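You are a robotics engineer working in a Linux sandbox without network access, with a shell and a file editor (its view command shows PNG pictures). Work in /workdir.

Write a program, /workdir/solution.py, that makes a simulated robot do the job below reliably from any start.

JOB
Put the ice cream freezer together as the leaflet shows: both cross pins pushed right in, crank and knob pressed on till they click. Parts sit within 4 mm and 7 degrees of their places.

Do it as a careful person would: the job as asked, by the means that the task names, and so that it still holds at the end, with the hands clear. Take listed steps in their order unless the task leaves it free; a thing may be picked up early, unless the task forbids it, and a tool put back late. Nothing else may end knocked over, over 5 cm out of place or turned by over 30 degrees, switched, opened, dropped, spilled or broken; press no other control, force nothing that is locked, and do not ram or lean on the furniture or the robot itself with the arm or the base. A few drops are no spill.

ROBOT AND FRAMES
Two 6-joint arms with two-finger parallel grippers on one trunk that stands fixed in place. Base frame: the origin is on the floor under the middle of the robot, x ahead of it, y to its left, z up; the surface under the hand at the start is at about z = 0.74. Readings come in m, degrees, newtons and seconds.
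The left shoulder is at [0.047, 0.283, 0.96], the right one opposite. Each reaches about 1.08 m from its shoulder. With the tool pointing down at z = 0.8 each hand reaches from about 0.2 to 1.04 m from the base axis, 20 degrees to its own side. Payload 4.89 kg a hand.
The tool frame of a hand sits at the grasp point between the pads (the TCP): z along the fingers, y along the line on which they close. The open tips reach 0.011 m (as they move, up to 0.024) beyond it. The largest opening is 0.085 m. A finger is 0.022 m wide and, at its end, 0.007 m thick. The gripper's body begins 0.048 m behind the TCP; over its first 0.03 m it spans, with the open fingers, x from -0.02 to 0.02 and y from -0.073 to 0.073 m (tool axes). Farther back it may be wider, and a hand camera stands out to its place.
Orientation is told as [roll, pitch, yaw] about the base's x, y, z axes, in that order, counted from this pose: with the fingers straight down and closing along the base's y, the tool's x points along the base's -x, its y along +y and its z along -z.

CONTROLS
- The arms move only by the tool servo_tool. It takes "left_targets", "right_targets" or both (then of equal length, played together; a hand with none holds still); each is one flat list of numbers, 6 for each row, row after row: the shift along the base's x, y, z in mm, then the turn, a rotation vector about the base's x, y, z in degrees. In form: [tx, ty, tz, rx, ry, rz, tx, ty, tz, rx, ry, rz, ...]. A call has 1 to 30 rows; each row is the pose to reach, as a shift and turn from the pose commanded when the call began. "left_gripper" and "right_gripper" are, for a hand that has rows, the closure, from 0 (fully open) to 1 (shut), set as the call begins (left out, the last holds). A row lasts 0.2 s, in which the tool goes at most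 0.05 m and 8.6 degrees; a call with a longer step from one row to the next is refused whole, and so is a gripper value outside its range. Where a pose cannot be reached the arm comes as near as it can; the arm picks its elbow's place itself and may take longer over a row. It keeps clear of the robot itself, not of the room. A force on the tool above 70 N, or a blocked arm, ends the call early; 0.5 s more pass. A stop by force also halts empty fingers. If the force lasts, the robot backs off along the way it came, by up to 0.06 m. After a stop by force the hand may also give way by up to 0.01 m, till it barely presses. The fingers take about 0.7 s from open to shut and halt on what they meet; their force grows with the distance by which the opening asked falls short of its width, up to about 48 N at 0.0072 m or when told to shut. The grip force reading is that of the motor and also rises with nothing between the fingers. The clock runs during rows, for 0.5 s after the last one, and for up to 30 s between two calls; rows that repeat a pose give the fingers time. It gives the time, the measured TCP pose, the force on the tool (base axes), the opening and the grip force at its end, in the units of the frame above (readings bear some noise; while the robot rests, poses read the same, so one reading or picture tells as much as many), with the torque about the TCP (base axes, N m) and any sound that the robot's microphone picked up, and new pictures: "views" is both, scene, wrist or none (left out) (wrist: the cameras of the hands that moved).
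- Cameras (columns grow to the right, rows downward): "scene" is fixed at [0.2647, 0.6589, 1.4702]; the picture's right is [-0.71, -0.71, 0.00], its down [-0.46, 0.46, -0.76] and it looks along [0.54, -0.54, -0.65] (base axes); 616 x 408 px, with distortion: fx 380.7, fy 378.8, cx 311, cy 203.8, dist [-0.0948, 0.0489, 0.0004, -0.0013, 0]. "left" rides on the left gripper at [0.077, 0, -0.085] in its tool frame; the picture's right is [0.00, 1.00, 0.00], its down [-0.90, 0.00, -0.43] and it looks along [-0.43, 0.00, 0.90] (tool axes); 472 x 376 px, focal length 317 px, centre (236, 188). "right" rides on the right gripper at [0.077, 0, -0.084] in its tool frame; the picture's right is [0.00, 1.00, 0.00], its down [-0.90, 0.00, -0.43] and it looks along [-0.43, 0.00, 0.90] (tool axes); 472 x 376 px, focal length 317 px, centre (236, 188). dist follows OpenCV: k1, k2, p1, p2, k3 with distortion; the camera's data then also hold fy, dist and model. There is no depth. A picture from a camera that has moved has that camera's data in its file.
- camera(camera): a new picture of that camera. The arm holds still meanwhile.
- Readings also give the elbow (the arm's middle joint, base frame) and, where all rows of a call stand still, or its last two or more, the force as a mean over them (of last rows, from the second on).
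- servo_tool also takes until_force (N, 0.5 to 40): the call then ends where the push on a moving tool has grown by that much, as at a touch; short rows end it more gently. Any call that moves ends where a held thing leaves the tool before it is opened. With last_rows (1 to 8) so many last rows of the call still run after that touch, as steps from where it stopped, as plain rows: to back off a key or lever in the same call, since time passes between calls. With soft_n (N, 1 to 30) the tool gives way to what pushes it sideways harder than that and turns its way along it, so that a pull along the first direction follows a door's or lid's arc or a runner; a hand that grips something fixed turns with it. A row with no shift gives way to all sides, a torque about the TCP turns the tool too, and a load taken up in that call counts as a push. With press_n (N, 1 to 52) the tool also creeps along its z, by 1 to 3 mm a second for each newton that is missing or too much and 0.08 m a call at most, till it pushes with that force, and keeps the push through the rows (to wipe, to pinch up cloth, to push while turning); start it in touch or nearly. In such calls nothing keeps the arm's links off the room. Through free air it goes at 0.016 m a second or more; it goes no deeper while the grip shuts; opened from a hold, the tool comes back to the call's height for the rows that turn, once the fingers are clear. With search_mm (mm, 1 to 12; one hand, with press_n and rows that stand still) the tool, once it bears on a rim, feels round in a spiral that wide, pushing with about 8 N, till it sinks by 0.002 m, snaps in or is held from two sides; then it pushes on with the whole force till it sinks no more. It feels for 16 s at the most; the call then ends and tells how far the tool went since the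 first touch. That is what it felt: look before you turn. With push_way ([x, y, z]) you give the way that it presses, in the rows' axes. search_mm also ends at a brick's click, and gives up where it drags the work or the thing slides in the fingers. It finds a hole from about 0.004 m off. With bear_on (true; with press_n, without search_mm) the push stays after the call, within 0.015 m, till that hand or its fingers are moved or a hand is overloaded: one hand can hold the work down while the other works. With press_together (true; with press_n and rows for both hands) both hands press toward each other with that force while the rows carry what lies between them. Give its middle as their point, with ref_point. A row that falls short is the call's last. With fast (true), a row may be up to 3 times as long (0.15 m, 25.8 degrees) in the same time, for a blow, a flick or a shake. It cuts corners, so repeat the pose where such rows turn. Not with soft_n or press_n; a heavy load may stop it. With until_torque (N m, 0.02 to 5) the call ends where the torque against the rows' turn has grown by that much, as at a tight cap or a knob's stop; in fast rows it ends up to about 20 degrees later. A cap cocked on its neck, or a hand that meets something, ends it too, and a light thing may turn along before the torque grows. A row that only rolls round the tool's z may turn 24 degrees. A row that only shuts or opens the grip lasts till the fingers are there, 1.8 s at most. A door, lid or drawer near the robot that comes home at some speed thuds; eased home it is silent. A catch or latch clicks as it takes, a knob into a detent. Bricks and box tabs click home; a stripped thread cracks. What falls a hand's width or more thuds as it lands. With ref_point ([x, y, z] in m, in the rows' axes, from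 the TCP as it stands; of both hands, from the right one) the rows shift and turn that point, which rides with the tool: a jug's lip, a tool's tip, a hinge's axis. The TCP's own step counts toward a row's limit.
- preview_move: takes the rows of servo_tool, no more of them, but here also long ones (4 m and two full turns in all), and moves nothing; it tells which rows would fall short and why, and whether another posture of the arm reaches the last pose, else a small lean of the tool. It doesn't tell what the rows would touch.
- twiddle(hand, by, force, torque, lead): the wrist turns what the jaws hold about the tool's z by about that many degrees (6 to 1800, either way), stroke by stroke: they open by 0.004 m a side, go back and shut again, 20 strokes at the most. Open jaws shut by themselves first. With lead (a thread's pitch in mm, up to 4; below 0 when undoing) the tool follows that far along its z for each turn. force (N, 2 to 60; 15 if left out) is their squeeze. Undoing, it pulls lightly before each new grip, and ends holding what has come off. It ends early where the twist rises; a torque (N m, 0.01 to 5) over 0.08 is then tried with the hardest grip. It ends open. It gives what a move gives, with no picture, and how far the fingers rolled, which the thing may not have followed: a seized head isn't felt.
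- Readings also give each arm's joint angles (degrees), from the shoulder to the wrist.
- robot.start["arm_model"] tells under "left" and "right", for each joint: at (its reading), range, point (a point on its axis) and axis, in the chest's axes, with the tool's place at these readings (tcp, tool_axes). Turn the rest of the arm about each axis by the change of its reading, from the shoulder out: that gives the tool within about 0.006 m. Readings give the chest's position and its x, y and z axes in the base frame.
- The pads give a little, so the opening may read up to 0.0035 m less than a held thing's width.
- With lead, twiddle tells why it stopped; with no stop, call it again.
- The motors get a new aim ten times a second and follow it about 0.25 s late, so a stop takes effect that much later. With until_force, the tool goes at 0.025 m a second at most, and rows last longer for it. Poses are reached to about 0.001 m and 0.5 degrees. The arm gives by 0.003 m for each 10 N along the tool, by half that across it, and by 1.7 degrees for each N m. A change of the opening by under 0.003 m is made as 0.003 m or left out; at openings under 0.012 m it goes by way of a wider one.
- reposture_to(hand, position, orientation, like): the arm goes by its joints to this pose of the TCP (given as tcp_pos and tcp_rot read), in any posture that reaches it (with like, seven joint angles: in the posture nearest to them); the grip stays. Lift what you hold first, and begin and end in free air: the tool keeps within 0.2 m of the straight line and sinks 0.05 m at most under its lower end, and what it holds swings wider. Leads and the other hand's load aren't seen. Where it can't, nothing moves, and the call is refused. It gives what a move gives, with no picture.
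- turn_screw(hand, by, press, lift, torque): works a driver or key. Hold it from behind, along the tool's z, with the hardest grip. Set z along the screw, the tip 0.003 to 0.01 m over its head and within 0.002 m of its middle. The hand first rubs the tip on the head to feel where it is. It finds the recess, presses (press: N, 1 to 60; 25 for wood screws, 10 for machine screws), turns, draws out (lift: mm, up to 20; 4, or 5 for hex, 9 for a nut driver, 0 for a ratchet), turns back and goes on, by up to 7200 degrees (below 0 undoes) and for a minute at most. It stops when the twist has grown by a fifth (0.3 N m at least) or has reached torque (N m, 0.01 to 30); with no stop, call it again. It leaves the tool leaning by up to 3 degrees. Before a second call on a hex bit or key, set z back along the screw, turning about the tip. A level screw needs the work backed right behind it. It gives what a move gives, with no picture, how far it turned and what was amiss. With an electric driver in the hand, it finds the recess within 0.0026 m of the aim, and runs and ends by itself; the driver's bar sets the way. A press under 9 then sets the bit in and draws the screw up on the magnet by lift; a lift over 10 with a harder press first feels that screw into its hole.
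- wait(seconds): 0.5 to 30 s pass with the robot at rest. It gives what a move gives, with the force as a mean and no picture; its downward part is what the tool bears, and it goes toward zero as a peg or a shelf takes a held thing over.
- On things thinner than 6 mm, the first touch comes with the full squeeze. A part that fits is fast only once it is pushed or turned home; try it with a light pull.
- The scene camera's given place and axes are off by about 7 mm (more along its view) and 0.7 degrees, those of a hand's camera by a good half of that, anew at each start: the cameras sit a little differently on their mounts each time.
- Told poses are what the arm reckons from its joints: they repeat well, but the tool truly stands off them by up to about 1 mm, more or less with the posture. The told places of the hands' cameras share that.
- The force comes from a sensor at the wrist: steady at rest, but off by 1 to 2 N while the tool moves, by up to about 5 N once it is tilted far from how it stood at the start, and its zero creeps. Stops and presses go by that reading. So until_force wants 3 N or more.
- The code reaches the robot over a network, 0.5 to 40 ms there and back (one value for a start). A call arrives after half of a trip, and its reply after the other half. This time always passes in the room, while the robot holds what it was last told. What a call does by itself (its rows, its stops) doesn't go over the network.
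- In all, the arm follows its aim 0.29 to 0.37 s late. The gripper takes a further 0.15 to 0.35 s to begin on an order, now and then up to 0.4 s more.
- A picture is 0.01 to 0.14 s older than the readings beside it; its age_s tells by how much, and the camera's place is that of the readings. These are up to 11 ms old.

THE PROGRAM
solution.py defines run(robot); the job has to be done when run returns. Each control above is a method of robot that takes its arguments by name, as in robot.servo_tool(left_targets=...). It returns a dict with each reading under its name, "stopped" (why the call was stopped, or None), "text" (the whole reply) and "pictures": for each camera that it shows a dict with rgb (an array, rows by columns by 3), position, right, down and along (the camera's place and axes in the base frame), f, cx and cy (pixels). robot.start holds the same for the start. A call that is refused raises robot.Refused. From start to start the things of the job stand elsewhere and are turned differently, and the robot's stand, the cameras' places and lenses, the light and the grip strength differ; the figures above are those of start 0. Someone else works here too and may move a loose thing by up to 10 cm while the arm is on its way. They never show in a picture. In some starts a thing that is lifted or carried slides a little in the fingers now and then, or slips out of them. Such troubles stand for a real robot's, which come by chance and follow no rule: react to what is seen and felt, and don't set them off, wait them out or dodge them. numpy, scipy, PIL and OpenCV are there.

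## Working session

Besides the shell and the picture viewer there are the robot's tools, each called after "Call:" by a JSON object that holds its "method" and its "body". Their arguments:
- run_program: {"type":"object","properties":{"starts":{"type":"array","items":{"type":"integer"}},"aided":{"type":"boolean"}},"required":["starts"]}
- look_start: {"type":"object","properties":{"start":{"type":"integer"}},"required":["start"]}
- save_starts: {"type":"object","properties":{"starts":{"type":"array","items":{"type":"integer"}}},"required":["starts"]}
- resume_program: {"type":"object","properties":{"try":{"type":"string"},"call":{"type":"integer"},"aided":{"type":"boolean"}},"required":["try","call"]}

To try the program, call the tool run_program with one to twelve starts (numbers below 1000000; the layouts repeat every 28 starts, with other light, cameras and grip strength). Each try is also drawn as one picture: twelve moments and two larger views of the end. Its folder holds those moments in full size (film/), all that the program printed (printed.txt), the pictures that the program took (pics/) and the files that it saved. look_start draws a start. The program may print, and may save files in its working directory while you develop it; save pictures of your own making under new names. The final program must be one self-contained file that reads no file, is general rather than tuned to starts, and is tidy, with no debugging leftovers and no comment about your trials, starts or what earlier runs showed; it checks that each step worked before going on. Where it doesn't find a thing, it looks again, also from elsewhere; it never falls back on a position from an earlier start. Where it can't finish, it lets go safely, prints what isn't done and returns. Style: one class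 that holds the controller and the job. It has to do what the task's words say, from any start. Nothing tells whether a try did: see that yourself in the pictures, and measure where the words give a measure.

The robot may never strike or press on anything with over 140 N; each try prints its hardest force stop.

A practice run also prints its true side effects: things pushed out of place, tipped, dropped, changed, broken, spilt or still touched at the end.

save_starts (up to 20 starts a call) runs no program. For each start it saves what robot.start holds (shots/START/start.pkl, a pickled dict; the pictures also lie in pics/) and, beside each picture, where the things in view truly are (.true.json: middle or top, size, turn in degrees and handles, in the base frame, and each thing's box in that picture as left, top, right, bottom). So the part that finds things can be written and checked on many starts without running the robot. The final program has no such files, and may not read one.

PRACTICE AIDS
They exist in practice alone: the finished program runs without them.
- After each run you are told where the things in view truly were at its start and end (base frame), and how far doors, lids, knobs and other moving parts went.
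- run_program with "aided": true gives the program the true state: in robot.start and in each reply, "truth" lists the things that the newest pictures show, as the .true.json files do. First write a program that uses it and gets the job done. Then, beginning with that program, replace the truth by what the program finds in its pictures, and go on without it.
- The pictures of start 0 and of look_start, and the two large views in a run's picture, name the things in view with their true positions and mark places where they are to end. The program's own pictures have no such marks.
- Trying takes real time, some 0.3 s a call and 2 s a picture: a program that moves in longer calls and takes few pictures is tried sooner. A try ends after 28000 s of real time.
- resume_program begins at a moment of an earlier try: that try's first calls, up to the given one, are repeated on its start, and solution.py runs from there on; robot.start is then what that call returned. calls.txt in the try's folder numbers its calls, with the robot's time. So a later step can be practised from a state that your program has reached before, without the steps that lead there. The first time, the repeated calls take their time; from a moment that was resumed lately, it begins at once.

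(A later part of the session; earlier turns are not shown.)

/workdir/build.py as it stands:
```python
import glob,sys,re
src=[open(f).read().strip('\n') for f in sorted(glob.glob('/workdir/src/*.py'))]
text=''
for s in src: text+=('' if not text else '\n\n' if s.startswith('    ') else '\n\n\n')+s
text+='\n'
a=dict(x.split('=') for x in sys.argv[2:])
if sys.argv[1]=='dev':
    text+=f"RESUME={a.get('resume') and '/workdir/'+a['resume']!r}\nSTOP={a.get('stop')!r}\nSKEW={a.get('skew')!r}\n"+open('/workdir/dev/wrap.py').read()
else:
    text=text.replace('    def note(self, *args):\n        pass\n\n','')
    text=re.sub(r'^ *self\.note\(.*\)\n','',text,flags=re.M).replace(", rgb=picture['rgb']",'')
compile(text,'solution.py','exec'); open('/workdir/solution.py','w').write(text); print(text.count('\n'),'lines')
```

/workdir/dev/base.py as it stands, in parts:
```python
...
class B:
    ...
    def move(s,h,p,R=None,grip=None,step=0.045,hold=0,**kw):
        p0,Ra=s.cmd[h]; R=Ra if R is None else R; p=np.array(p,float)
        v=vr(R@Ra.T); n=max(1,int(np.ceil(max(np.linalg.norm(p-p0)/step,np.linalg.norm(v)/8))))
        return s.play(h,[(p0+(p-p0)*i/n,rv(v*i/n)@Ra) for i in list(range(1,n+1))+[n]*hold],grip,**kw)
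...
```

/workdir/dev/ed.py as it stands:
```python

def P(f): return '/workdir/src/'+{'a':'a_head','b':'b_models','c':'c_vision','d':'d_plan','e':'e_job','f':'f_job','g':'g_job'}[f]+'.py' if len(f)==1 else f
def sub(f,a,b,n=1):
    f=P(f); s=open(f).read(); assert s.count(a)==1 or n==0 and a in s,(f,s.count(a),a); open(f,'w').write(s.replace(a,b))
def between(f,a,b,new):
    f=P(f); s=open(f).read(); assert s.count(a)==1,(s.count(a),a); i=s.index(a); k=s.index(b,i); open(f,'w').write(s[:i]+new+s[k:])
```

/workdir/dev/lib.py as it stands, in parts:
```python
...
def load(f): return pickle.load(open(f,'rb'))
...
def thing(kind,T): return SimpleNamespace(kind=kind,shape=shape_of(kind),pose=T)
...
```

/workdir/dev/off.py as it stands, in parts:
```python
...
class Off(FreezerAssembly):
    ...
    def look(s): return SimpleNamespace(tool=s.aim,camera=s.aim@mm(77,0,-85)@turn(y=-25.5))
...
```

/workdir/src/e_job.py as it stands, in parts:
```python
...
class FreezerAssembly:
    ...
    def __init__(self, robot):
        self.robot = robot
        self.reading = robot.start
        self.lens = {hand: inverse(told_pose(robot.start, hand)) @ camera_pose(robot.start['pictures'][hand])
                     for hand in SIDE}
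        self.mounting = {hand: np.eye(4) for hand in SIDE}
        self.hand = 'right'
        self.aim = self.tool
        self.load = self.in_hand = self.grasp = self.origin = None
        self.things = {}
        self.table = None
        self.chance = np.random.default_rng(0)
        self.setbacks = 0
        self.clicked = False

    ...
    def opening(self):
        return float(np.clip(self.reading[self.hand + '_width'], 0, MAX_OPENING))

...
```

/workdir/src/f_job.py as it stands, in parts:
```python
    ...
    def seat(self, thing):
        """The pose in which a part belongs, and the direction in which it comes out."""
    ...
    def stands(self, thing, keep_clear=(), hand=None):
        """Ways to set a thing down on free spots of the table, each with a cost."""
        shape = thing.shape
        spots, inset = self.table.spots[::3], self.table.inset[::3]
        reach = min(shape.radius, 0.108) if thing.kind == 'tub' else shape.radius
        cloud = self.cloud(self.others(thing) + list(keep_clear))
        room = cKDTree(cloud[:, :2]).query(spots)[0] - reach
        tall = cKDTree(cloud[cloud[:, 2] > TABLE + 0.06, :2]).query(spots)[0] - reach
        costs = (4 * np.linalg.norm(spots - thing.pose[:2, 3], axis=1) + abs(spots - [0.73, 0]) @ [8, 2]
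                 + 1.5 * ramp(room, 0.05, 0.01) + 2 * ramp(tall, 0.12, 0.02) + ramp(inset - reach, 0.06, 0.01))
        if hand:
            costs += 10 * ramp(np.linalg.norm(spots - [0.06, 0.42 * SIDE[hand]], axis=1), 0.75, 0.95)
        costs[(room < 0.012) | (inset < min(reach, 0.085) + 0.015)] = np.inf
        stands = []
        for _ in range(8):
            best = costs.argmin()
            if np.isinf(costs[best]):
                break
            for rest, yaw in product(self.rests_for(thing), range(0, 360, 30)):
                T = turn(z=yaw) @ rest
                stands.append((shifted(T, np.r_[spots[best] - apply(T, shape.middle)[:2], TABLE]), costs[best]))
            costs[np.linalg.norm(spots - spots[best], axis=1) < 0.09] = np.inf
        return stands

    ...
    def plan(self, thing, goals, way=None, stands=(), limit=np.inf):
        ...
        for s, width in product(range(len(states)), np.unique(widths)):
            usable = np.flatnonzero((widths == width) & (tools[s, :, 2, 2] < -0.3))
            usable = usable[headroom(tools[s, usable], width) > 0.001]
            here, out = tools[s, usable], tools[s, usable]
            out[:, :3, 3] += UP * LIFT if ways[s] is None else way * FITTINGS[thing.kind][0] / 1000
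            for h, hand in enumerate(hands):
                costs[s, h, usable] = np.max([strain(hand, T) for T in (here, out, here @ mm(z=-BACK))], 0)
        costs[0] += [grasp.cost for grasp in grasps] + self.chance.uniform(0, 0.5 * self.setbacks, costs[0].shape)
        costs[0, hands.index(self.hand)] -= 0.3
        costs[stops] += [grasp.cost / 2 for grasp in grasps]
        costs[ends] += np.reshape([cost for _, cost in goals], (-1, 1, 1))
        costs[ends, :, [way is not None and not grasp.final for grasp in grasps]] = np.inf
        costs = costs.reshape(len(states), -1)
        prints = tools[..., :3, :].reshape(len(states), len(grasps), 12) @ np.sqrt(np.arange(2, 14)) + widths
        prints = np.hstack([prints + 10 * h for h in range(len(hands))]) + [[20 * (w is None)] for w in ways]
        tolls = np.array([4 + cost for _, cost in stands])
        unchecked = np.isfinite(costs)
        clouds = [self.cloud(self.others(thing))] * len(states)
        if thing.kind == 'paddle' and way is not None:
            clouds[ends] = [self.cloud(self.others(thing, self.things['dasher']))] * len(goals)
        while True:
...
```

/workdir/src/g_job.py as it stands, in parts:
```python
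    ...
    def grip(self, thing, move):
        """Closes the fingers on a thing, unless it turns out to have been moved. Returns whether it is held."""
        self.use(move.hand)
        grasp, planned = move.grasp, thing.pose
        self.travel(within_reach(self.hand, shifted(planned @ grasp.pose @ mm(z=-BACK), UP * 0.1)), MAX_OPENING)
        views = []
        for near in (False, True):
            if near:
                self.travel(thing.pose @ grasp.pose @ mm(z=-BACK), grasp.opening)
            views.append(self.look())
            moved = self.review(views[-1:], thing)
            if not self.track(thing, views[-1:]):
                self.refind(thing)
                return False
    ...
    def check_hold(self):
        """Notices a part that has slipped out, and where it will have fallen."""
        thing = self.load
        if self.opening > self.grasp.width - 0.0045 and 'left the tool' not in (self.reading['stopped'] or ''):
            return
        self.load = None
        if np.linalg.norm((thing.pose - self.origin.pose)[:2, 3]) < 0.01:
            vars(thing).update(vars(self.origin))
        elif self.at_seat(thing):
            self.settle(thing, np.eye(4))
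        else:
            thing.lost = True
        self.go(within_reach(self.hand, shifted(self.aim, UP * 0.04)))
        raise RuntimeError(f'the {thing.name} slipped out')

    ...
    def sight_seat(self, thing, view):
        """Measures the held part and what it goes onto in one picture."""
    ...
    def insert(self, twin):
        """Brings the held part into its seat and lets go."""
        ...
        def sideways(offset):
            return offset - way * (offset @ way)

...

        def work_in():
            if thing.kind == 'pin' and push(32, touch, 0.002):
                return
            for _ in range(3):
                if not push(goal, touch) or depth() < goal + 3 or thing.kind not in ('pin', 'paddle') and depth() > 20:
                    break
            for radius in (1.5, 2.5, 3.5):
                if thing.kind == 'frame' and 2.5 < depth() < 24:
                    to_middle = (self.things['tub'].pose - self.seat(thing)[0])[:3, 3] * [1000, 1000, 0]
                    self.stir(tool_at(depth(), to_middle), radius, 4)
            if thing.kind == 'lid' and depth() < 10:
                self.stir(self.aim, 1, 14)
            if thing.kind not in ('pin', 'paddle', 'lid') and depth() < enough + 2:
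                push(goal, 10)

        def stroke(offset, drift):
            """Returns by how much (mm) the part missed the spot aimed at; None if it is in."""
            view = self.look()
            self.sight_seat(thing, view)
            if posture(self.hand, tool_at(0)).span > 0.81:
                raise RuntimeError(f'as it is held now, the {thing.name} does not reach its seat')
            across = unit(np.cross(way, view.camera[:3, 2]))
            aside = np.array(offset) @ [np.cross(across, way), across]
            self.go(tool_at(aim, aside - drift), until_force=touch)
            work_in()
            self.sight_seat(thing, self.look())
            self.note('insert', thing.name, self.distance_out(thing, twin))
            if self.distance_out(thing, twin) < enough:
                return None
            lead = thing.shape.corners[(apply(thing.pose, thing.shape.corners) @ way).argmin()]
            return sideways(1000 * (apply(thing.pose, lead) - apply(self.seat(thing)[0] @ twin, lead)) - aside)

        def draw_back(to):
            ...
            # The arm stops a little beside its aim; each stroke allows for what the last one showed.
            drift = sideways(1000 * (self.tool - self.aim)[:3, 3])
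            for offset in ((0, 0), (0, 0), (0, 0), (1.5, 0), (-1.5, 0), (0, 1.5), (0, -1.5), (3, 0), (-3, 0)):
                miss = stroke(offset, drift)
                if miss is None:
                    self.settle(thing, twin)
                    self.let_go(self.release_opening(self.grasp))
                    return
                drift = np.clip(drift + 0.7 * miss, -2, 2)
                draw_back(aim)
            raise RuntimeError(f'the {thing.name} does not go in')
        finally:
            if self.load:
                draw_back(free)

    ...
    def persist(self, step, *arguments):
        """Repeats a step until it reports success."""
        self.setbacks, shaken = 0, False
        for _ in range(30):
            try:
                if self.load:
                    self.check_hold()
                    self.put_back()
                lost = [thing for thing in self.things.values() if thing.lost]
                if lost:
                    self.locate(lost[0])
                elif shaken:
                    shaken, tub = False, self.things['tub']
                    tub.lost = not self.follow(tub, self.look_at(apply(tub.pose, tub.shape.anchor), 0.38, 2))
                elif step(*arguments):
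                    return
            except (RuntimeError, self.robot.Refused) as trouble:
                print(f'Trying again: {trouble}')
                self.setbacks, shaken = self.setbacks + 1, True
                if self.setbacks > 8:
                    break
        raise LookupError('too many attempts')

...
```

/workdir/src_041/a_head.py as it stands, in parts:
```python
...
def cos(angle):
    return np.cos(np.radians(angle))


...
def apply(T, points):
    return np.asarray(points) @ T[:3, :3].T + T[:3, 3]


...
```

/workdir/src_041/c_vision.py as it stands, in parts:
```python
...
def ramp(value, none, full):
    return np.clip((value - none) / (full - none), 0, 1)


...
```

```bash
cd /workdir; awk '$1>=152 && $1<=192 || /^   \[(15[3-9]|1[6-8][0-9])\]/' runs/045_start111/log.txt | grep -vE "track tub|g0.00" | cut -c1-150 | head -48; grep -E "plan paddle 2|gripped" runs/045_start111/log.txt | awk '$1>150 && $1<370' | cut -c1-140;  awk '$1>=345 && $1<=375' runs/045_start111/log.txt | grep -E "load|insert|seated" | cut -c1-140
```

```text
152 seek paddle 2 0.81 <769 79 743 lean90 yaw-12>
156 plan paddle 2 0 6.47 left <790 179 766 lean50 yaw78> <696 32 865 lean40 yaw1>
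159 track paddle 2 0.96 1.00 [0.2 0.5 0.0 -0.0 -0.1 0.8] | err [-1.0 0.5 -0.0] y-12 t90 z740
   [160] l1 g0.65 p 798.1 225.9 904.1 r -0 50 79 F 2 -2 0 w30.0  
   [161] l3 u12 g0.65 p 798.2 225.8 804.7 r -0 50 79 F 2 -1 0 w30.0  
162 track paddle 2 0.87 1.00 [-0.2 0.2 -0.1 -0.0 0.0 -0.6] | err [-0.8 0.5 -0.1] y-12 t90 z740
162 track paddle 2 0.92 2.00 [0.4 -0.1 -0.0 0.0 -0.0 0.5] | err [-0.8 0.5 -0.2] y-12 t90 z740
   [163] l6 u5 p 789.4 179.9 765.6 r -0 50 79 F 2 -1 -0 w30.0  
   [164] l4 g1.00 p 789.5 180.0 765.6 r -0 50 79 F 2 -1 -0 w14.1  
164 closed 14.10 14.00
165 gripped 0.96 [-0.5 0.0 -1.0 0.6 -0.1 -0.3]
   [166] l5  p 789.4 180.3 795.8 r -0 50 79 F 2 -1 -1 w14.1  
167 load paddle 2 0.78 0.92 [-0.5 0.0 -10.9 0.0 6.7 0.5] | err [-0.5 -0.5 -7.2] y-11 t90 z770
   [168] l26  p 682.5 34.5 1018.0 r -2 -46 2 F 0 -0 1 w14.1  
   [169] l1 u12 p 682.9 34.0 998.0 r -2 -46 2 F 0 -1 1 w14.1  
170 load paddle 2 0.90 | err [4.9 0.5 -0.4] y-89 t172 z898
170 track dasher 0.89 0.26 [0.2 -0.0 -0.0 0.0 -0.0 -0.3] | err [-0.6 -0.3 -0.5] y91 t0 z758
   [171] l5 u4 p 683.2 34.1 950.0 r -2 -46 2 F 0 -1 1 w14.1  
172 load paddle 2 0.85 | err [5.1 0.3 -0.2] y-89 t172 z850
172 track dasher 0.92 0.11 [-0.2 0.2 -0.0 -0.0 -0.0 0.7] | err [-0.5 0.1 -0.4] y91 t0 z758
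   [173] l2 u4 p 683.2 34.0 949.8 r -2 -46 2 F 0 -1 1 w14.1  
   [174] l9 u4 s1 p 682.9 33.8 932.1 r -2 -46 2 F 1 -1 2 w14.1 TOUCH 
   [175] l6 u4 s1 p 683.0 33.7 932.0 r -2 -46 2 F 1 -1 3 w14.1 TOUCH 
   [176] l6 u4 s1 p 683.1 33.6 931.9 r -2 -46 2 F 1 -1 2 w14.1 TOUCH 
177 load paddle 2 0.95 | err [6.3 0.3 -0.2] y-89 t172 z832
177 track dasher 0.91 0.07 [-0.2 0.4 -0.0 -0.0 -0.0 -0.1] | err [-0.3 -1.0 -0.4] y91 t0 z758
177 insert paddle 2 69.38
   [178] l3  p 682.8 33.6 950.5 r -2 -46 2 F 0 -1 1 w14.1  
179 load paddle 2 0.93 | err [6.0 0.1 -0.9] y-89 t173 z851
179 track dasher 0.91 0.11 [0.1 0.4 0.0 -0.0 0.0 0.5] | err [0.7 -0.7 -0.5] y91 t0 z758
   [180] l2 u4 p 682.7 33.5 950.5 r -2 -46 3 F 0 -0 0 w14.1  
   [181] l9 u4 s1 p 682.5 33.6 932.1 r -2 -46 3 F 1 -1 1 w14.1 TOUCH 
   [182] l6 u4 s1 p 682.8 33.6 931.8 r -2 -46 3 F 1 -1 2 w14.1 TOUCH 
   [183] l6 u4 s1 p 683.3 33.9 931.5 r -2 -46 3 F 1 -1 2 w14.1 TOUCH 
184 load paddle 2 0.93 | err [6.7 -0.7 -1.0] y-88 t173 z832
184 track dasher 0.93 0.07 [-0.4 0.3 0.0 0.0 -0.0 -0.1] | err [0.8 -0.8 -0.6] y92 t0 z758
184 insert paddle 2 68.72
   [185] l3  p 683.0 33.8 949.9 r -2 -46 3 F 0 -1 0 w14.1  
186 load paddle 2 0.92 | err [6.2 -0.6 -0.5] y-88 t173 z850
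186 track dasher 0.90 0.11 [-0.2 0.1 -0.0 -0.0 -0.0 0.5] | err [0.5 -0.4 -0.5] y92 t0 z758
   [187] l2 u4 p 681.9 33.7 949.9 r -2 -46 3 F 0 -1 0 w14.1  
   [188] l9 u4 s1 p 681.9 33.9 932.0 r -2 -46 3 F 1 -1 2 w14.1 TOUCH 
   [189] l6 u4 s1 p 682.3 33.8 931.8 r -2 -46 3 F 1 -1 2 w14.1 TOUCH 
191 load paddle 2 0.89 | err [5.7 -0.1 -0.7] y-88 t173 z832
191 track dasher 0.93 0.07 [-0.4 0.4 -0.0 0.0 -0.0 -0.1] | err [0.5 -0.4 -0.5] y92 t0 z758
191 insert paddle 2 68.93
156 plan paddle 2 0 6.47 left <790 179 766 lean50 yaw78> <696 32 865 lean40 yaw1>
165 gripped 0.96 [-0.5 0.0 -1.0 0.6 -0.1 -0.3]
246 plan paddle 2 0 6.95 left <788 178 767 lean40 yaw80> <691 33 861 lean50 yaw2>
255 gripped 0.99 [0.3 0.0 -0.5 0.3 -0.0 0.3]
335 plan paddle 2 0 6.84 left <769 436 768 lean30 yaw29> <691 33 856 lean60 yaw1>
344 gripped 0.77 [0.7 0.0 -1.0 0.2 -0.5 0.1]
346 load paddle 2 0.89 | err [0.1 -0.3 -0.6] y-60 t90 z770
349 load paddle 2 0.92 | err [0.6 -0.7 0.7] y-89 t179 z897
351 load paddle 2 0.82 | err [0.7 -1.0 0.1] y-89 t179 z850
354 load paddle 2 0.76 | err [-0.1 -1.2 0.2] y-89 t179 z811
354 insert paddle 2 48.56
357 seated paddle 2 0.96 0.15 0.61 | err [0.5 0.7 0.1] y-90 t179 z763
372 load lid 0.81 | err [0.5 -0.2 -1.1] y54 t0 z770
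374 load lid 0.80 | err [0.2 -0.8 -1.1] y21 t0 z971
```

```bash
cd /workdir; awk '$1>=217 && $1<=280' runs/045_start112/log.txt | grep -vE "track tub" | cut -c1-150 | head -14;  awk '$1>=261 && $1<=280 || /^   \[(26[2-9]|27[0-9])\]/' runs/045_start112/log.txt | cut -c1-150 | head -30; python - <<'EOF'
import pickle,numpy as np
s,snap,n=pickle.load(open('/workdir/runs/045_start112/state_217.pkl','rb'))
for k,v in snap.items(): print(k,(v[0][:3,3]*1000).round(),v[0][:3,2].round(2))
EOF
```

```text
217 seated frame 0.71 0.82 1.97 | err [-0.8 -1.8 1.3] y-94 t0 z898
217 ===== install pin 1 call 217 cpu 99.08
217 plan pin 1 0 6.41 left <835 -47 770 lean0 yaw-159> <703 167 928 lean0 yaw-4>
221 track pin 1 0.99 1.00 [0.3 1.4 1.0 0.1 -0.2 0.1] | err [1.8 4.7 0.3] y111 t0 z740
221 !!!! RuntimeError('no clear way there')
225 plan pin 1 0 6.40 left <835 -46 771 lean0 yaw-159> <703 168 928 lean0 yaw-3>
229 track pin 1 0.98 1.00 [-0.0 -0.3 -0.0 -0.0 -0.0 0.4] | err [1.9 4.3 0.3] y111 t0 z740
229 !!!! RuntimeError('no clear way there')
233 plan pin 1 0 6.93 left <835 -46 771 lean0 yaw-159> <704 168 928 lean0 yaw-3>
237 track pin 1 0.99 1.11 [-0.1 0.1 -0.0 -0.0 -0.0 -0.1] | err [1.8 4.4 0.3] y111 t0 z740
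237 !!!! RuntimeError('no clear way there')
241 plan pin 1 0 7.03 left <835 -46 771 lean0 yaw-159> <703 168 928 lean0 yaw-3>
245 track pin 1 0.98 1.11 [0.2 0.2 0.0 0.0 -0.0 -0.2] | err [2.0 4.7 0.3] y111 t0 z740
245 !!!! RuntimeError('no clear way there')
261 track pin 1 0.99 1.00 [0.2 0.1 -0.0 0.0 -0.0 0.1] | err [2.1 4.3 0.3] y111 t0 z740
261 !!!! RuntimeError('no clear way there')
   [262] l25 g0.00 p 638.1 123.5 1086.6 r -0 -0 -25 F 1 -0 0 w85.3  
   [264] l12 g0.00 p 665.8 -3.9 1086.3 r 0 0 50 F 1 -0 0 w85.3  
265 track tub 0.89 1.70 [-0.5 -0.2 -0.0 -0.0 0.0 0.0] | err [0.4 0.7 -0.7] y-94 t0 z740
265 plan pin 1 0 7.67 right <835 -46 767 lean0 yaw21> <703 168 925 lean0 yaw177>
   [266] l17 g0.00 p 419.6 600.2 1120.3 r 0 0 -0 F 1 -0 0 w85.3  
   [267] r15 g0.00 p 789.1 -59.2 1120.1 r 0 -0 22 F 0 -0 -0 w84.8  
   [268] r5 u12 g0.00 p 834.7 -46.1 927.2 r 0 -0 22 F 0 -0 0 w84.8  
269 track pin 1 0.93 1.00 [-1.3 -1.4 0.0 -0.0 0.0 -0.7] | err [0.7 3.0 0.3] y111 t0 z740
   [270] r1 g0.59 p 848.8 -47.5 927.0 r 0 0 21 F 0 -0 0 w34.8  
   [271] r4 u12 g0.59 p 833.6 -47.9 827.0 r 0 0 21 F -0 0 0 w34.8  
272 track pin 1 0.99 1.00 [0.4 0.3 0.0 0.0 0.0 0.1] | err [1.1 3.3 0.3] y111 t0 z740
272 track pin 1 0.97 2.00 [-0.1 -0.1 0.0 -0.0 -0.0 0.0] | err [1.1 3.2 0.4] y111 t0 z740
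   [273] r6 u5 p 834.0 -46.8 767.6 r 0 0 21 F 0 0 0 w34.8  
   [274] r4 g1.00 p 834.0 -46.8 767.7 r 0 0 21 F 0 -0 1 w16.5  
274 closed 16.50 16.60
275 gripped 0.97 [0.0 -0.0 0.1 -0.0 0.1 0.1]
   [276] r5  p 834.5 -47.2 797.0 r 0 0 21 F 0 -0 -1 w16.5  
277 load pin 1 0.96 | err [1.4 3.2 0.1] y111 t0 z769
   [278] r30  p 834.6 -47.0 910.6 r 0 0 21 F -0 -0 0 w0.0  the held thing left the tool 
   [279] r4  p 834.7 -47.0 950.4 r 0 0 21 F 0 -0 -0 w0.0  
279 !!!! RuntimeError('the pin 1 slipped out')
tub [734.  76. 739.] [-0.  0.  1.]
leaflet [1014. -244.  740.] [0.   0.01 1.  ]
frame [733.  75. 899.] [-0.  0.  1.]
can [733.  76. 754.] [0.   0.01 1.  ]
lid [733.  76. 860.] [-0.  0.  1.]
holder [937. 385. 739.] [0. 0. 1.]
paddle 1 [730.  53. 761.] [-0.01  0.    1.  ]
paddle 2 [735.  99. 761.] [-0.01  0.    1.  ]
dasher [733.  76. 758.] [-0.  0.  1.]
crank [ 832. -276.  752.] [0.99 0.11 0.01]
pin 1 [820. -53. 747.] [-0.93 -0.36  0.  ]
pin 2 [686. -93. 747.] [ 0.2  -0.98  0.  ]
knob [ 800. -315.  751.] [-0.99 -0.05  0.09]
```

```bash
cd /workdir; awk '$1>=203 && $1<=246 || /^   \[(20[3-9]|2[1-3][0-9]|24[0-6])\]/' runs/045_start115/log.txt | cut -c1-140 | grep -vE "^   \[[0-9]+\] [lr][0-9]+  p" | sed -E 's/ y-?[0-9]+ t[0-9]+ z[0-9]+//' | head -75; ls runs/045_start115/state* runs/045_start112/state* | xargs -n1 basename | tr '\n' ' '
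```

```text
203 load pin 1 0.87 | err [-3.3 0.2 0.4]
205 load pin 1 0.94 | err [0.2 -1.0 0.9]
205 track tub 0.83 0.28 [-0.5 -1.8 -0.2 -0.1 -0.1 -0.1] | err [0.5 -0.6 -0.2]
   [206] l3 u3 p 676.3 148.5 924.0 r 0 10 0 F -1 0 -1 w16.8  
207 load pin 1 0.90 | err [-0.1 -0.1 0.7]
207 track tub 0.77 0.29 [-0.1 0.1 0.1 -0.0 0.0 0.0] | err [0.5 -0.5 -0.1]
   [208] l2 u3 p 676.3 148.5 923.9 r 0 10 0 F -1 0 -1 w16.8  
   [209] l6 u3 s1 p 680.8 148.7 924.2 r 0 10 0 F -1 1 -1 w16.8 TOUCH 
210 load pin 1 0.97 | err [0.3 -0.2 0.9]
210 track tub 0.85 0.31 [0.4 0.2 0.1 -0.0 -0.1 -1.0] | err [-0.3 -1.2 -0.0]
210 insert pin 1 39.18
212 load pin 1 0.93 | err [0.4 -0.2 1.5]
212 track tub 0.81 0.30 [-0.1 0.4 0.0 0.1 0.1 0.0] | err [-0.1 -1.0 0.0]
   [213] l2 u3 p 677.8 150.4 924.5 r 0 10 -1 F -0 1 -0 w16.8  
   [214] l7 u3 s1 p 682.1 150.0 924.1 r 0 10 -1 F -0 0 -1 w16.8 TOUCH 
215 load pin 1 0.95 | err [-0.4 -0.0 0.9]
215 track tub 0.74 0.30 [0.5 -0.3 -0.0 -0.0 -0.1 -0.3] | err [0.2 -1.2 -0.0]
215 insert pin 1 38.66
217 load pin 1 0.91 | err [-0.3 -0.8 0.8]
217 track tub 0.77 0.30 [-0.2 0.2 0.1 -0.0 0.1 0.3] | err [0.2 -0.9 0.1]
   [218] l2 u3 p 678.2 150.0 925.0 r 0 10 -1 F -0 1 -0 w16.8  
   [219] l7 u3 s1 p 685.1 149.8 925.4 r 0 10 -1 F -1 0 0 w16.8 TOUCH 
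220 load pin 1 0.95 | err [-0.1 -0.2 1.0]
220 track tub 0.76 0.31 [0.1 -0.1 -0.0 -0.0 -0.1 -0.2] | err [0.1 -1.0 0.0]
220 insert pin 1 35.24
222 load pin 1 0.92 | err [0.5 0.0 1.1]
222 track tub 0.77 0.31 [-0.1 -0.0 0.0 0.1 0.1 -0.1] | err [0.3 -1.1 0.1]
   [223] l2 u3 p 679.0 150.6 922.0 r 0 10 -1 F -0 0 -1 w16.8  
   [224] l6 u3 s1 p 682.9 149.7 921.7 r 0 10 -1 F -1 0 -0 w16.8 TOUCH 
225 load pin 1 0.94 | err [0.3 -0.2 1.3]
225 track tub 0.79 0.30 [0.3 0.3 -0.0 -0.0 -0.1 -0.4] | err [0.3 -0.8 0.0]
225 insert pin 1 38.91
227 load pin 1 0.90 0.98 [-0.1 -0.0 -0.1 0.1 1.8 0.2] | err [-0.2 -0.1 1.2]
227 track tub 0.72 0.30 [0.0 0.1 -0.0 -0.0 0.1 0.0] | err [0.6 -0.7 0.0]
   [228] l2 u3 p 679.3 150.3 926.4 r 0 8 -2 F -1 0 -1 w16.8  
   [229] l6 u3 s1 p 687.7 150.9 925.7 r 0 8 -2 F -1 1 -2 w16.4 TOUCH 
230 load pin 1 0.98 | err [-0.5 0.1 0.1]
230 track tub 0.78 0.31 [-0.5 0.1 -0.0 -0.1 -0.1 0.0] | err [-0.1 -0.4 0.0]
230 insert pin 1 33.09
232 load pin 1 0.93 | err [-0.2 -0.4 0.9]
232 track tub 0.79 0.31 [0.9 -0.2 -0.0 0.1 -0.0 -0.0] | err [0.7 -0.8 -0.0]
   [233] l2 u3 p 679.0 148.9 925.3 r 0 8 -2 F -1 0 -2 w16.4  
   [234] l7 u3 s1 p 683.5 148.9 925.2 r 0 8 -2 F 0 1 -1 w16.4 TOUCH 
235 load pin 1 0.95 | err [0.1 -0.1 0.5]
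235 track tub 0.78 0.31 [-0.1 0.4 -0.0 0.0 0.0 -0.5] | err [-0.3 -0.4 -0.0]
235 insert pin 1 38.96
237 load pin 1 0.94 | err [0.3 0.2 0.5]
237 track tub 0.81 0.29 [0.4 -0.0 0.0 0.0 0.0 -0.2] | err [0.2 -0.5 -0.0]
   [238] l2 u3 p 680.9 152.4 924.8 r 0 8 -2 F -0 0 -1 w16.4  
   [239] l6 u3 s1 p 690.9 152.7 925.3 r 0 8 -2 F -0 -1 -0 w16.8  
   [240] l8 u3 s1 p 702.2 152.1 925.3 r 0 8 -2 F -1 -1 -1 w16.8 TOUCH 
   [241] l6 u3 s1 p 713.8 152.0 925.4 r 0 8 -2 F -0 0 -1 w16.8 TOUCH 
   [242] l4 u3 s1 p 723.1 151.4 925.3 r 0 8 -2 F -0 1 -1 w16.8 TOUCH 
243 load pin 1 0.93 | err [-0.1 0.4 0.8]
243 track tub 0.83 0.36 [0.6 -0.1 0.2 -0.1 -0.3 -0.8] | err [0.2 -1.4 0.1]
243 insert pin 1 1.17
   [244] l4 g0.71 p 722.8 151.2 925.3 r 0 8 -2 F -0 1 -1 w24.4  
246 track tub 0.88 0.58 [0.0 0.8 -0.4 0.1 0.2 0.3] | err [0.8 -0.8 -0.2]
246 seated pin 1 0.99 0.65 1.82 | err [0.2 0.3 0.1]
state_102.pkl state_126.pkl state_149.pkl state_170.pkl state_192.pkl state_217.pkl state_24.pkl state_315.pkl state_342.pkl state_463.pkl state_600.pkl state_80.pkl state_104.pkl state_125.pkl state_146.pkl state_168.pkl state_191.pkl state_24.pkl state_255.pkl state_330.pkl state_395.pkl state_461.pkl state_61.pkl state_83.pkl 
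```

```bash
cd /workdir; cat > /tmp/e.py <<'EOF'
import sys; sys.path.insert(0,'/workdir/dev')
from ed import *
sub('g','''            """Returns by how much (mm) the part missed the spot aimed at; None if it is in."""''',
'''            """Returns how far (mm) the part went astray, to be allowed for next time; None if it is in."""''')
sub('g',"""            work_in()
            self.sight_seat(thing, self.look())
""","""            work_in()
            steered = thing.pose
            self.sight_seat(thing, self.look())
""")
sub('g',"""            return sideways(1000 * (apply(thing.pose, lead) - apply(self.seat(thing)[0] @ twin, lead)) - aside)
""","""            home, steered, actual = (1000 * apply(T, lead) for T in (self.seat(thing)[0] @ twin, steered, thing.pose))
            # A part that gives way in the fingers does so toward the opening.
            return sideways(0.7 * (steered - home - aside) - 1.5 * (actual - steered))
""")
sub('g',"drift = np.clip(drift + 0.7 * miss, -2, 2)","drift = np.clip(drift + miss, -2, 2)")
sub('g',"""        grasp, planned = move.grasp, thing.pose
""","""        grasp, planned = move.grasp, thing.pose
        self.attempt = [(move.hand, planned @ grasp.pose)]
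""")
sub('g',"""            return
        self.load = None
        if np.linalg.norm((thing.pose""","""            return
        self.load, self.attempt = None, []
        if np.linalg.norm((thing.pose""")
sub('g',"        self.setbacks, shaken = 0, False\n","        self.setbacks, self.attempt, self.failed, shaken = 0, [], [], False\n")
sub('g',"""                self.setbacks, shaken = self.setbacks + 1, True
""","""                self.setbacks, self.failed, shaken = self.setbacks + 1, self.failed + self.attempt, True
""")
sub('e',"""        self.setbacks = 0
""","""        self.setbacks, self.attempt, self.failed = 0, [], []
""")
sub('f',"""        costs[0, hands.index(self.hand)] -= 0.3
""","""        costs[0, hands.index(self.hand)] -= 0.3
        for hand, tool in self.failed:
            alike = (tools[0, :, :3, :3] * tool[:3, :3]).sum((1, 2)) > 1 + 2 * cos(25)
            costs[0, hands.index(hand)] += 1.5 * alike
""")
sub('f',"""        if hand:
            costs += 10""","""        if thing.kind == 'knob':
            # It is round and may roll.
            costs += 4 * ramp(inset, 0.25, 0.05)
        if hand:
            costs += 10""")
EOF
python /tmp/e.py; python build.py dev; cd dev; (seq 0 27 | V=1 OMP_NUM_THREADS=1 timeout 560 xargs -P 2 -n 1 python t5.py) > /tmp/t5.txt 2>&1; grep -c "put together" /tmp/t5.txt; grep -v "put together" /tmp/t5.txt | sed -E 's/^([0-9]+) .*crank\[[^]]*\]\([^)]*\)\([^)]*\)/\1/' | cut -c1-150 | head -30
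```

```text
2009 lines
28
1 knob[r1 10.1](0.74,-0.37 lean 45 yaw 94)(0.83,-0.35 lean 40 yaw -0) knob[r0 -0.3](0.84,-0.35 lean 0 yaw 0)(0.71,-0.02 lean 0 yaw 15)
0 knob[r1 9.8](0.76,-0.30 lean 45 yaw -41)(0.84,-0.32 lean 40 yaw -90) knob[r0 -0.3](0.84,-0.31 lean 0 yaw -0)(0.73,0.01 lean 0 yaw 30)
2 knob[r1 10.0](0.69,-0.33 lean 45 yaw 4)(0.83,-0.22 lean 40 yaw -0) knob[r0 -0.3](0.84,-0.22 lean 0 yaw 0)(0.73,-0.03 lean 0 yaw 15)
3 knob[r0 4.9](0.73,-0.37 lean 65 yaw -59)(0.74,-0.01 lean 20 yaw 15)
5 knob[r1 9.8](0.74,-0.36 lean 45 yaw 20)(0.84,-0.32 lean 40 yaw -90) knob[r0 -0.3](0.84,-0.31 lean 0 yaw -0)(0.75,-0.06 lean 0 yaw 15)
4 knob[r1 10.0](0.68,-0.30 lean 45 yaw -110)(0.83,-0.17 lean 40 yaw -0) knob[r0 -0.2](0.84,-0.17 lean 0 yaw 15)(0.75,0.00 lean 0 yaw 15)
6 knob[r1 10.3](0.69,-0.34 lean 45 yaw 104)(0.83,-0.31 lean 40 yaw -0) knob[r0 -0.3](0.84,-0.31 lean 0 yaw 0)(0.73,-0.02 lean 0 yaw 15)
7 knob[r1 10.5](0.62,-0.40 lean 45 yaw -45)(0.84,-0.34 lean 40 yaw -90) knob[r0 -0.3](0.84,-0.32 lean 0 yaw -0)(0.72,-0.13 lean 0 yaw 15)
8 knob[r1 11.1](0.84,-0.34 lean 5 yaw 28)(0.84,-0.35 lean 5 yaw -90) knob[r0 5.0](0.84,-0.37 lean 65 yaw -90)(0.71,-0.03 lean 20 yaw 15)
9 knob[r1 10.0](0.68,-0.24 lean 45 yaw 43)(0.84,-0.23 lean 40 yaw -90) knob[r0 -0.3](0.84,-0.22 lean 0 yaw -0)(0.72,-0.07 lean 0 yaw 15)
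10 knob[r0 5.1](0.72,-0.32 lean 65 yaw -106)(0.72,0.04 lean 20 yaw 30)
11 knob[r0 -0.0](0.69,-0.23 lean 10 yaw -2)(0.75,0.04 lean 10 yaw 30)
12 knob[r1 10.1](0.68,-0.36 lean 45 yaw 0)(0.83,-0.25 lean 40 yaw -0) knob[r0 -0.3](0.84,-0.25 lean 0 yaw 0)(0.72,-0.11 lean 0 yaw 15)
13 knob[r1 10.0](0.73,-0.39 lean 45 yaw 41)(0.84,-0.32 lean 40 yaw -90) knob[r0 -0.3](0.84,-0.31 lean 0 yaw -0)(0.70,-0.09 lean 0 yaw 15)
15 knob[r0 -0.2](0.77,-0.29 lean 0 yaw -7)(0.76,0.01 lean 0 yaw 15)
14 knob[r1 10.2](0.65,-0.31 lean 35 yaw 29)(0.84,-0.22 lean 50 yaw -90) knob[r0 -0.2](0.84,-0.20 lean 0 yaw -0)(0.77,-0.01 lean 0 yaw 15)
16 knob[r1 10.0](0.78,-0.28 lean 35 yaw -66)(0.84,-0.31 lean 50 yaw -90) knob[r0 -0.3](0.84,-0.29 lean 0 yaw -0)(0.73,-0.03 lean 0 yaw 15)
17 knob[r1 9.8](0.84,-0.40 lean 45 yaw 34)(0.84,-0.37 lean 40 yaw -90) knob[r0 -0.3](0.84,-0.35 lean 0 yaw -0)(0.72,0.04 lean 0 yaw 30)
18 knob[r0 6.3](0.71,-0.34 lean 65 yaw 54)(0.71,-0.04 lean 20 yaw 15)
19 knob[r1 10.0](0.66,-0.26 lean 45 yaw 61)(0.83,-0.19 lean 40 yaw -0) knob[r0 -0.2](0.84,-0.19 lean 0 yaw 0)(0.73,0.03 lean 0 yaw 30)
20 knob[r1 10.0](0.68,-0.29 lean 45 yaw 11)(0.83,-0.23 lean 40 yaw -0) knob[r0 -0.3](0.84,-0.23 lean 0 yaw 0)(0.76,-0.06 lean 0 yaw 15)
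21 knob[r1 9.7](0.72,-0.31 lean 45 yaw 11)(0.84,-0.24 lean 40 yaw 90) knob[r0 -0.3](0.84,-0.25 lean 0 yaw 0)(0.75,0.00 lean 0 yaw 15)
22 knob[r1 9.9](0.72,-0.22 lean 35 yaw 42)(0.83,-0.22 lean 50 yaw 0) knob[r0 -0.3](0.84,-0.22 lean 0 yaw 0)(0.75,-0.05 lean 0 yaw 15)
24 knob[r1 10.5](0.79,-0.41 lean 25 yaw 29)(0.83,-0.36 lean 60 yaw -30) knob[r0 -0.3](0.84,-0.37 lean 0 yaw 0)(0.75,-0.02 lean 0 yaw 15)
23 knob[r1 9.9](0.72,-0.40 lean 45 yaw -20)(0.84,-0.38 lean 40 yaw -90) knob[r0 -0.3](0.84,-0.37 lean 0 yaw -0)(0.72,-0.09 lean 0 yaw 15)
26 knob[r1 10.7](0.68,-0.24 lean 25 yaw 87)(0.83,-0.20 lean 60 yaw 30) knob[r0 -0.2](0.84,-0.19 lean 0 yaw -0)(0.75,-0.02 lean 0 yaw 15)
25 knob[r1 9.8](0.77,-0.36 lean 35 yaw -32)(0.83,-0.28 lean 50 yaw 0) knob[r0 -0.3](0.84,-0.28 lean 0 yaw 0)(0.73,-0.07 lean 0 yaw 15)
27 knob[r1 10.2](0.63,-0.34 lean 45 yaw -19)(0.84,-0.26 lean 40 yaw -90) knob[r0 -0.3](0.84,-0.25 lean 0 yaw -0)(0.72,-0.06 lean 0 yaw 15)
```

```bash
cd /workdir && ls && wc -l src/*.py && cat build.py
```

```text
build.py
dev
final_041.py
pics
runs
shots
solution.py
src
src_019
src_023
src_029
src_032
src_041
start0
   97 src/a_head.py
  223 src/b_models.py
  331 src/c_vision.py
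  184 src/d_plan.py
  400 src/e_job.py
  184 src/f_job.py
  478 src/g_job.py
 1897 total
import glob,sys,re
src=[open(f).read().strip('\n') for f in sorted(glob.glob('/workdir/src/*.py'))]
text=''
for s in src: text+=('' if not text else '\n\n' if s.startswith('    ') else '\n\n\n')+s
text+='\n'
a=dict(x.split('=') for x in sys.argv[2:])
if sys.argv[1]=='dev':
    text+=f"RESUME={a.get('resume') and '/workdir/'+a['resume']!r}\nSTOP={a.get('stop')!r}\nSKEW={a.get('skew')!r}\n"+open('/workdir/dev/wrap.py').read()
else:
    text=text.replace('    def note(self, *args):\n        pass\n\n','')
    text=re.sub(r'^ *self\.note\(.*\)\n','',text,flags=re.M).replace(", rgb=picture['rgb']",'')
compile(text,'solution.py','exec'); open('/workdir/solution.py','w').write(text); print(text.count('\n'),'lines')
```

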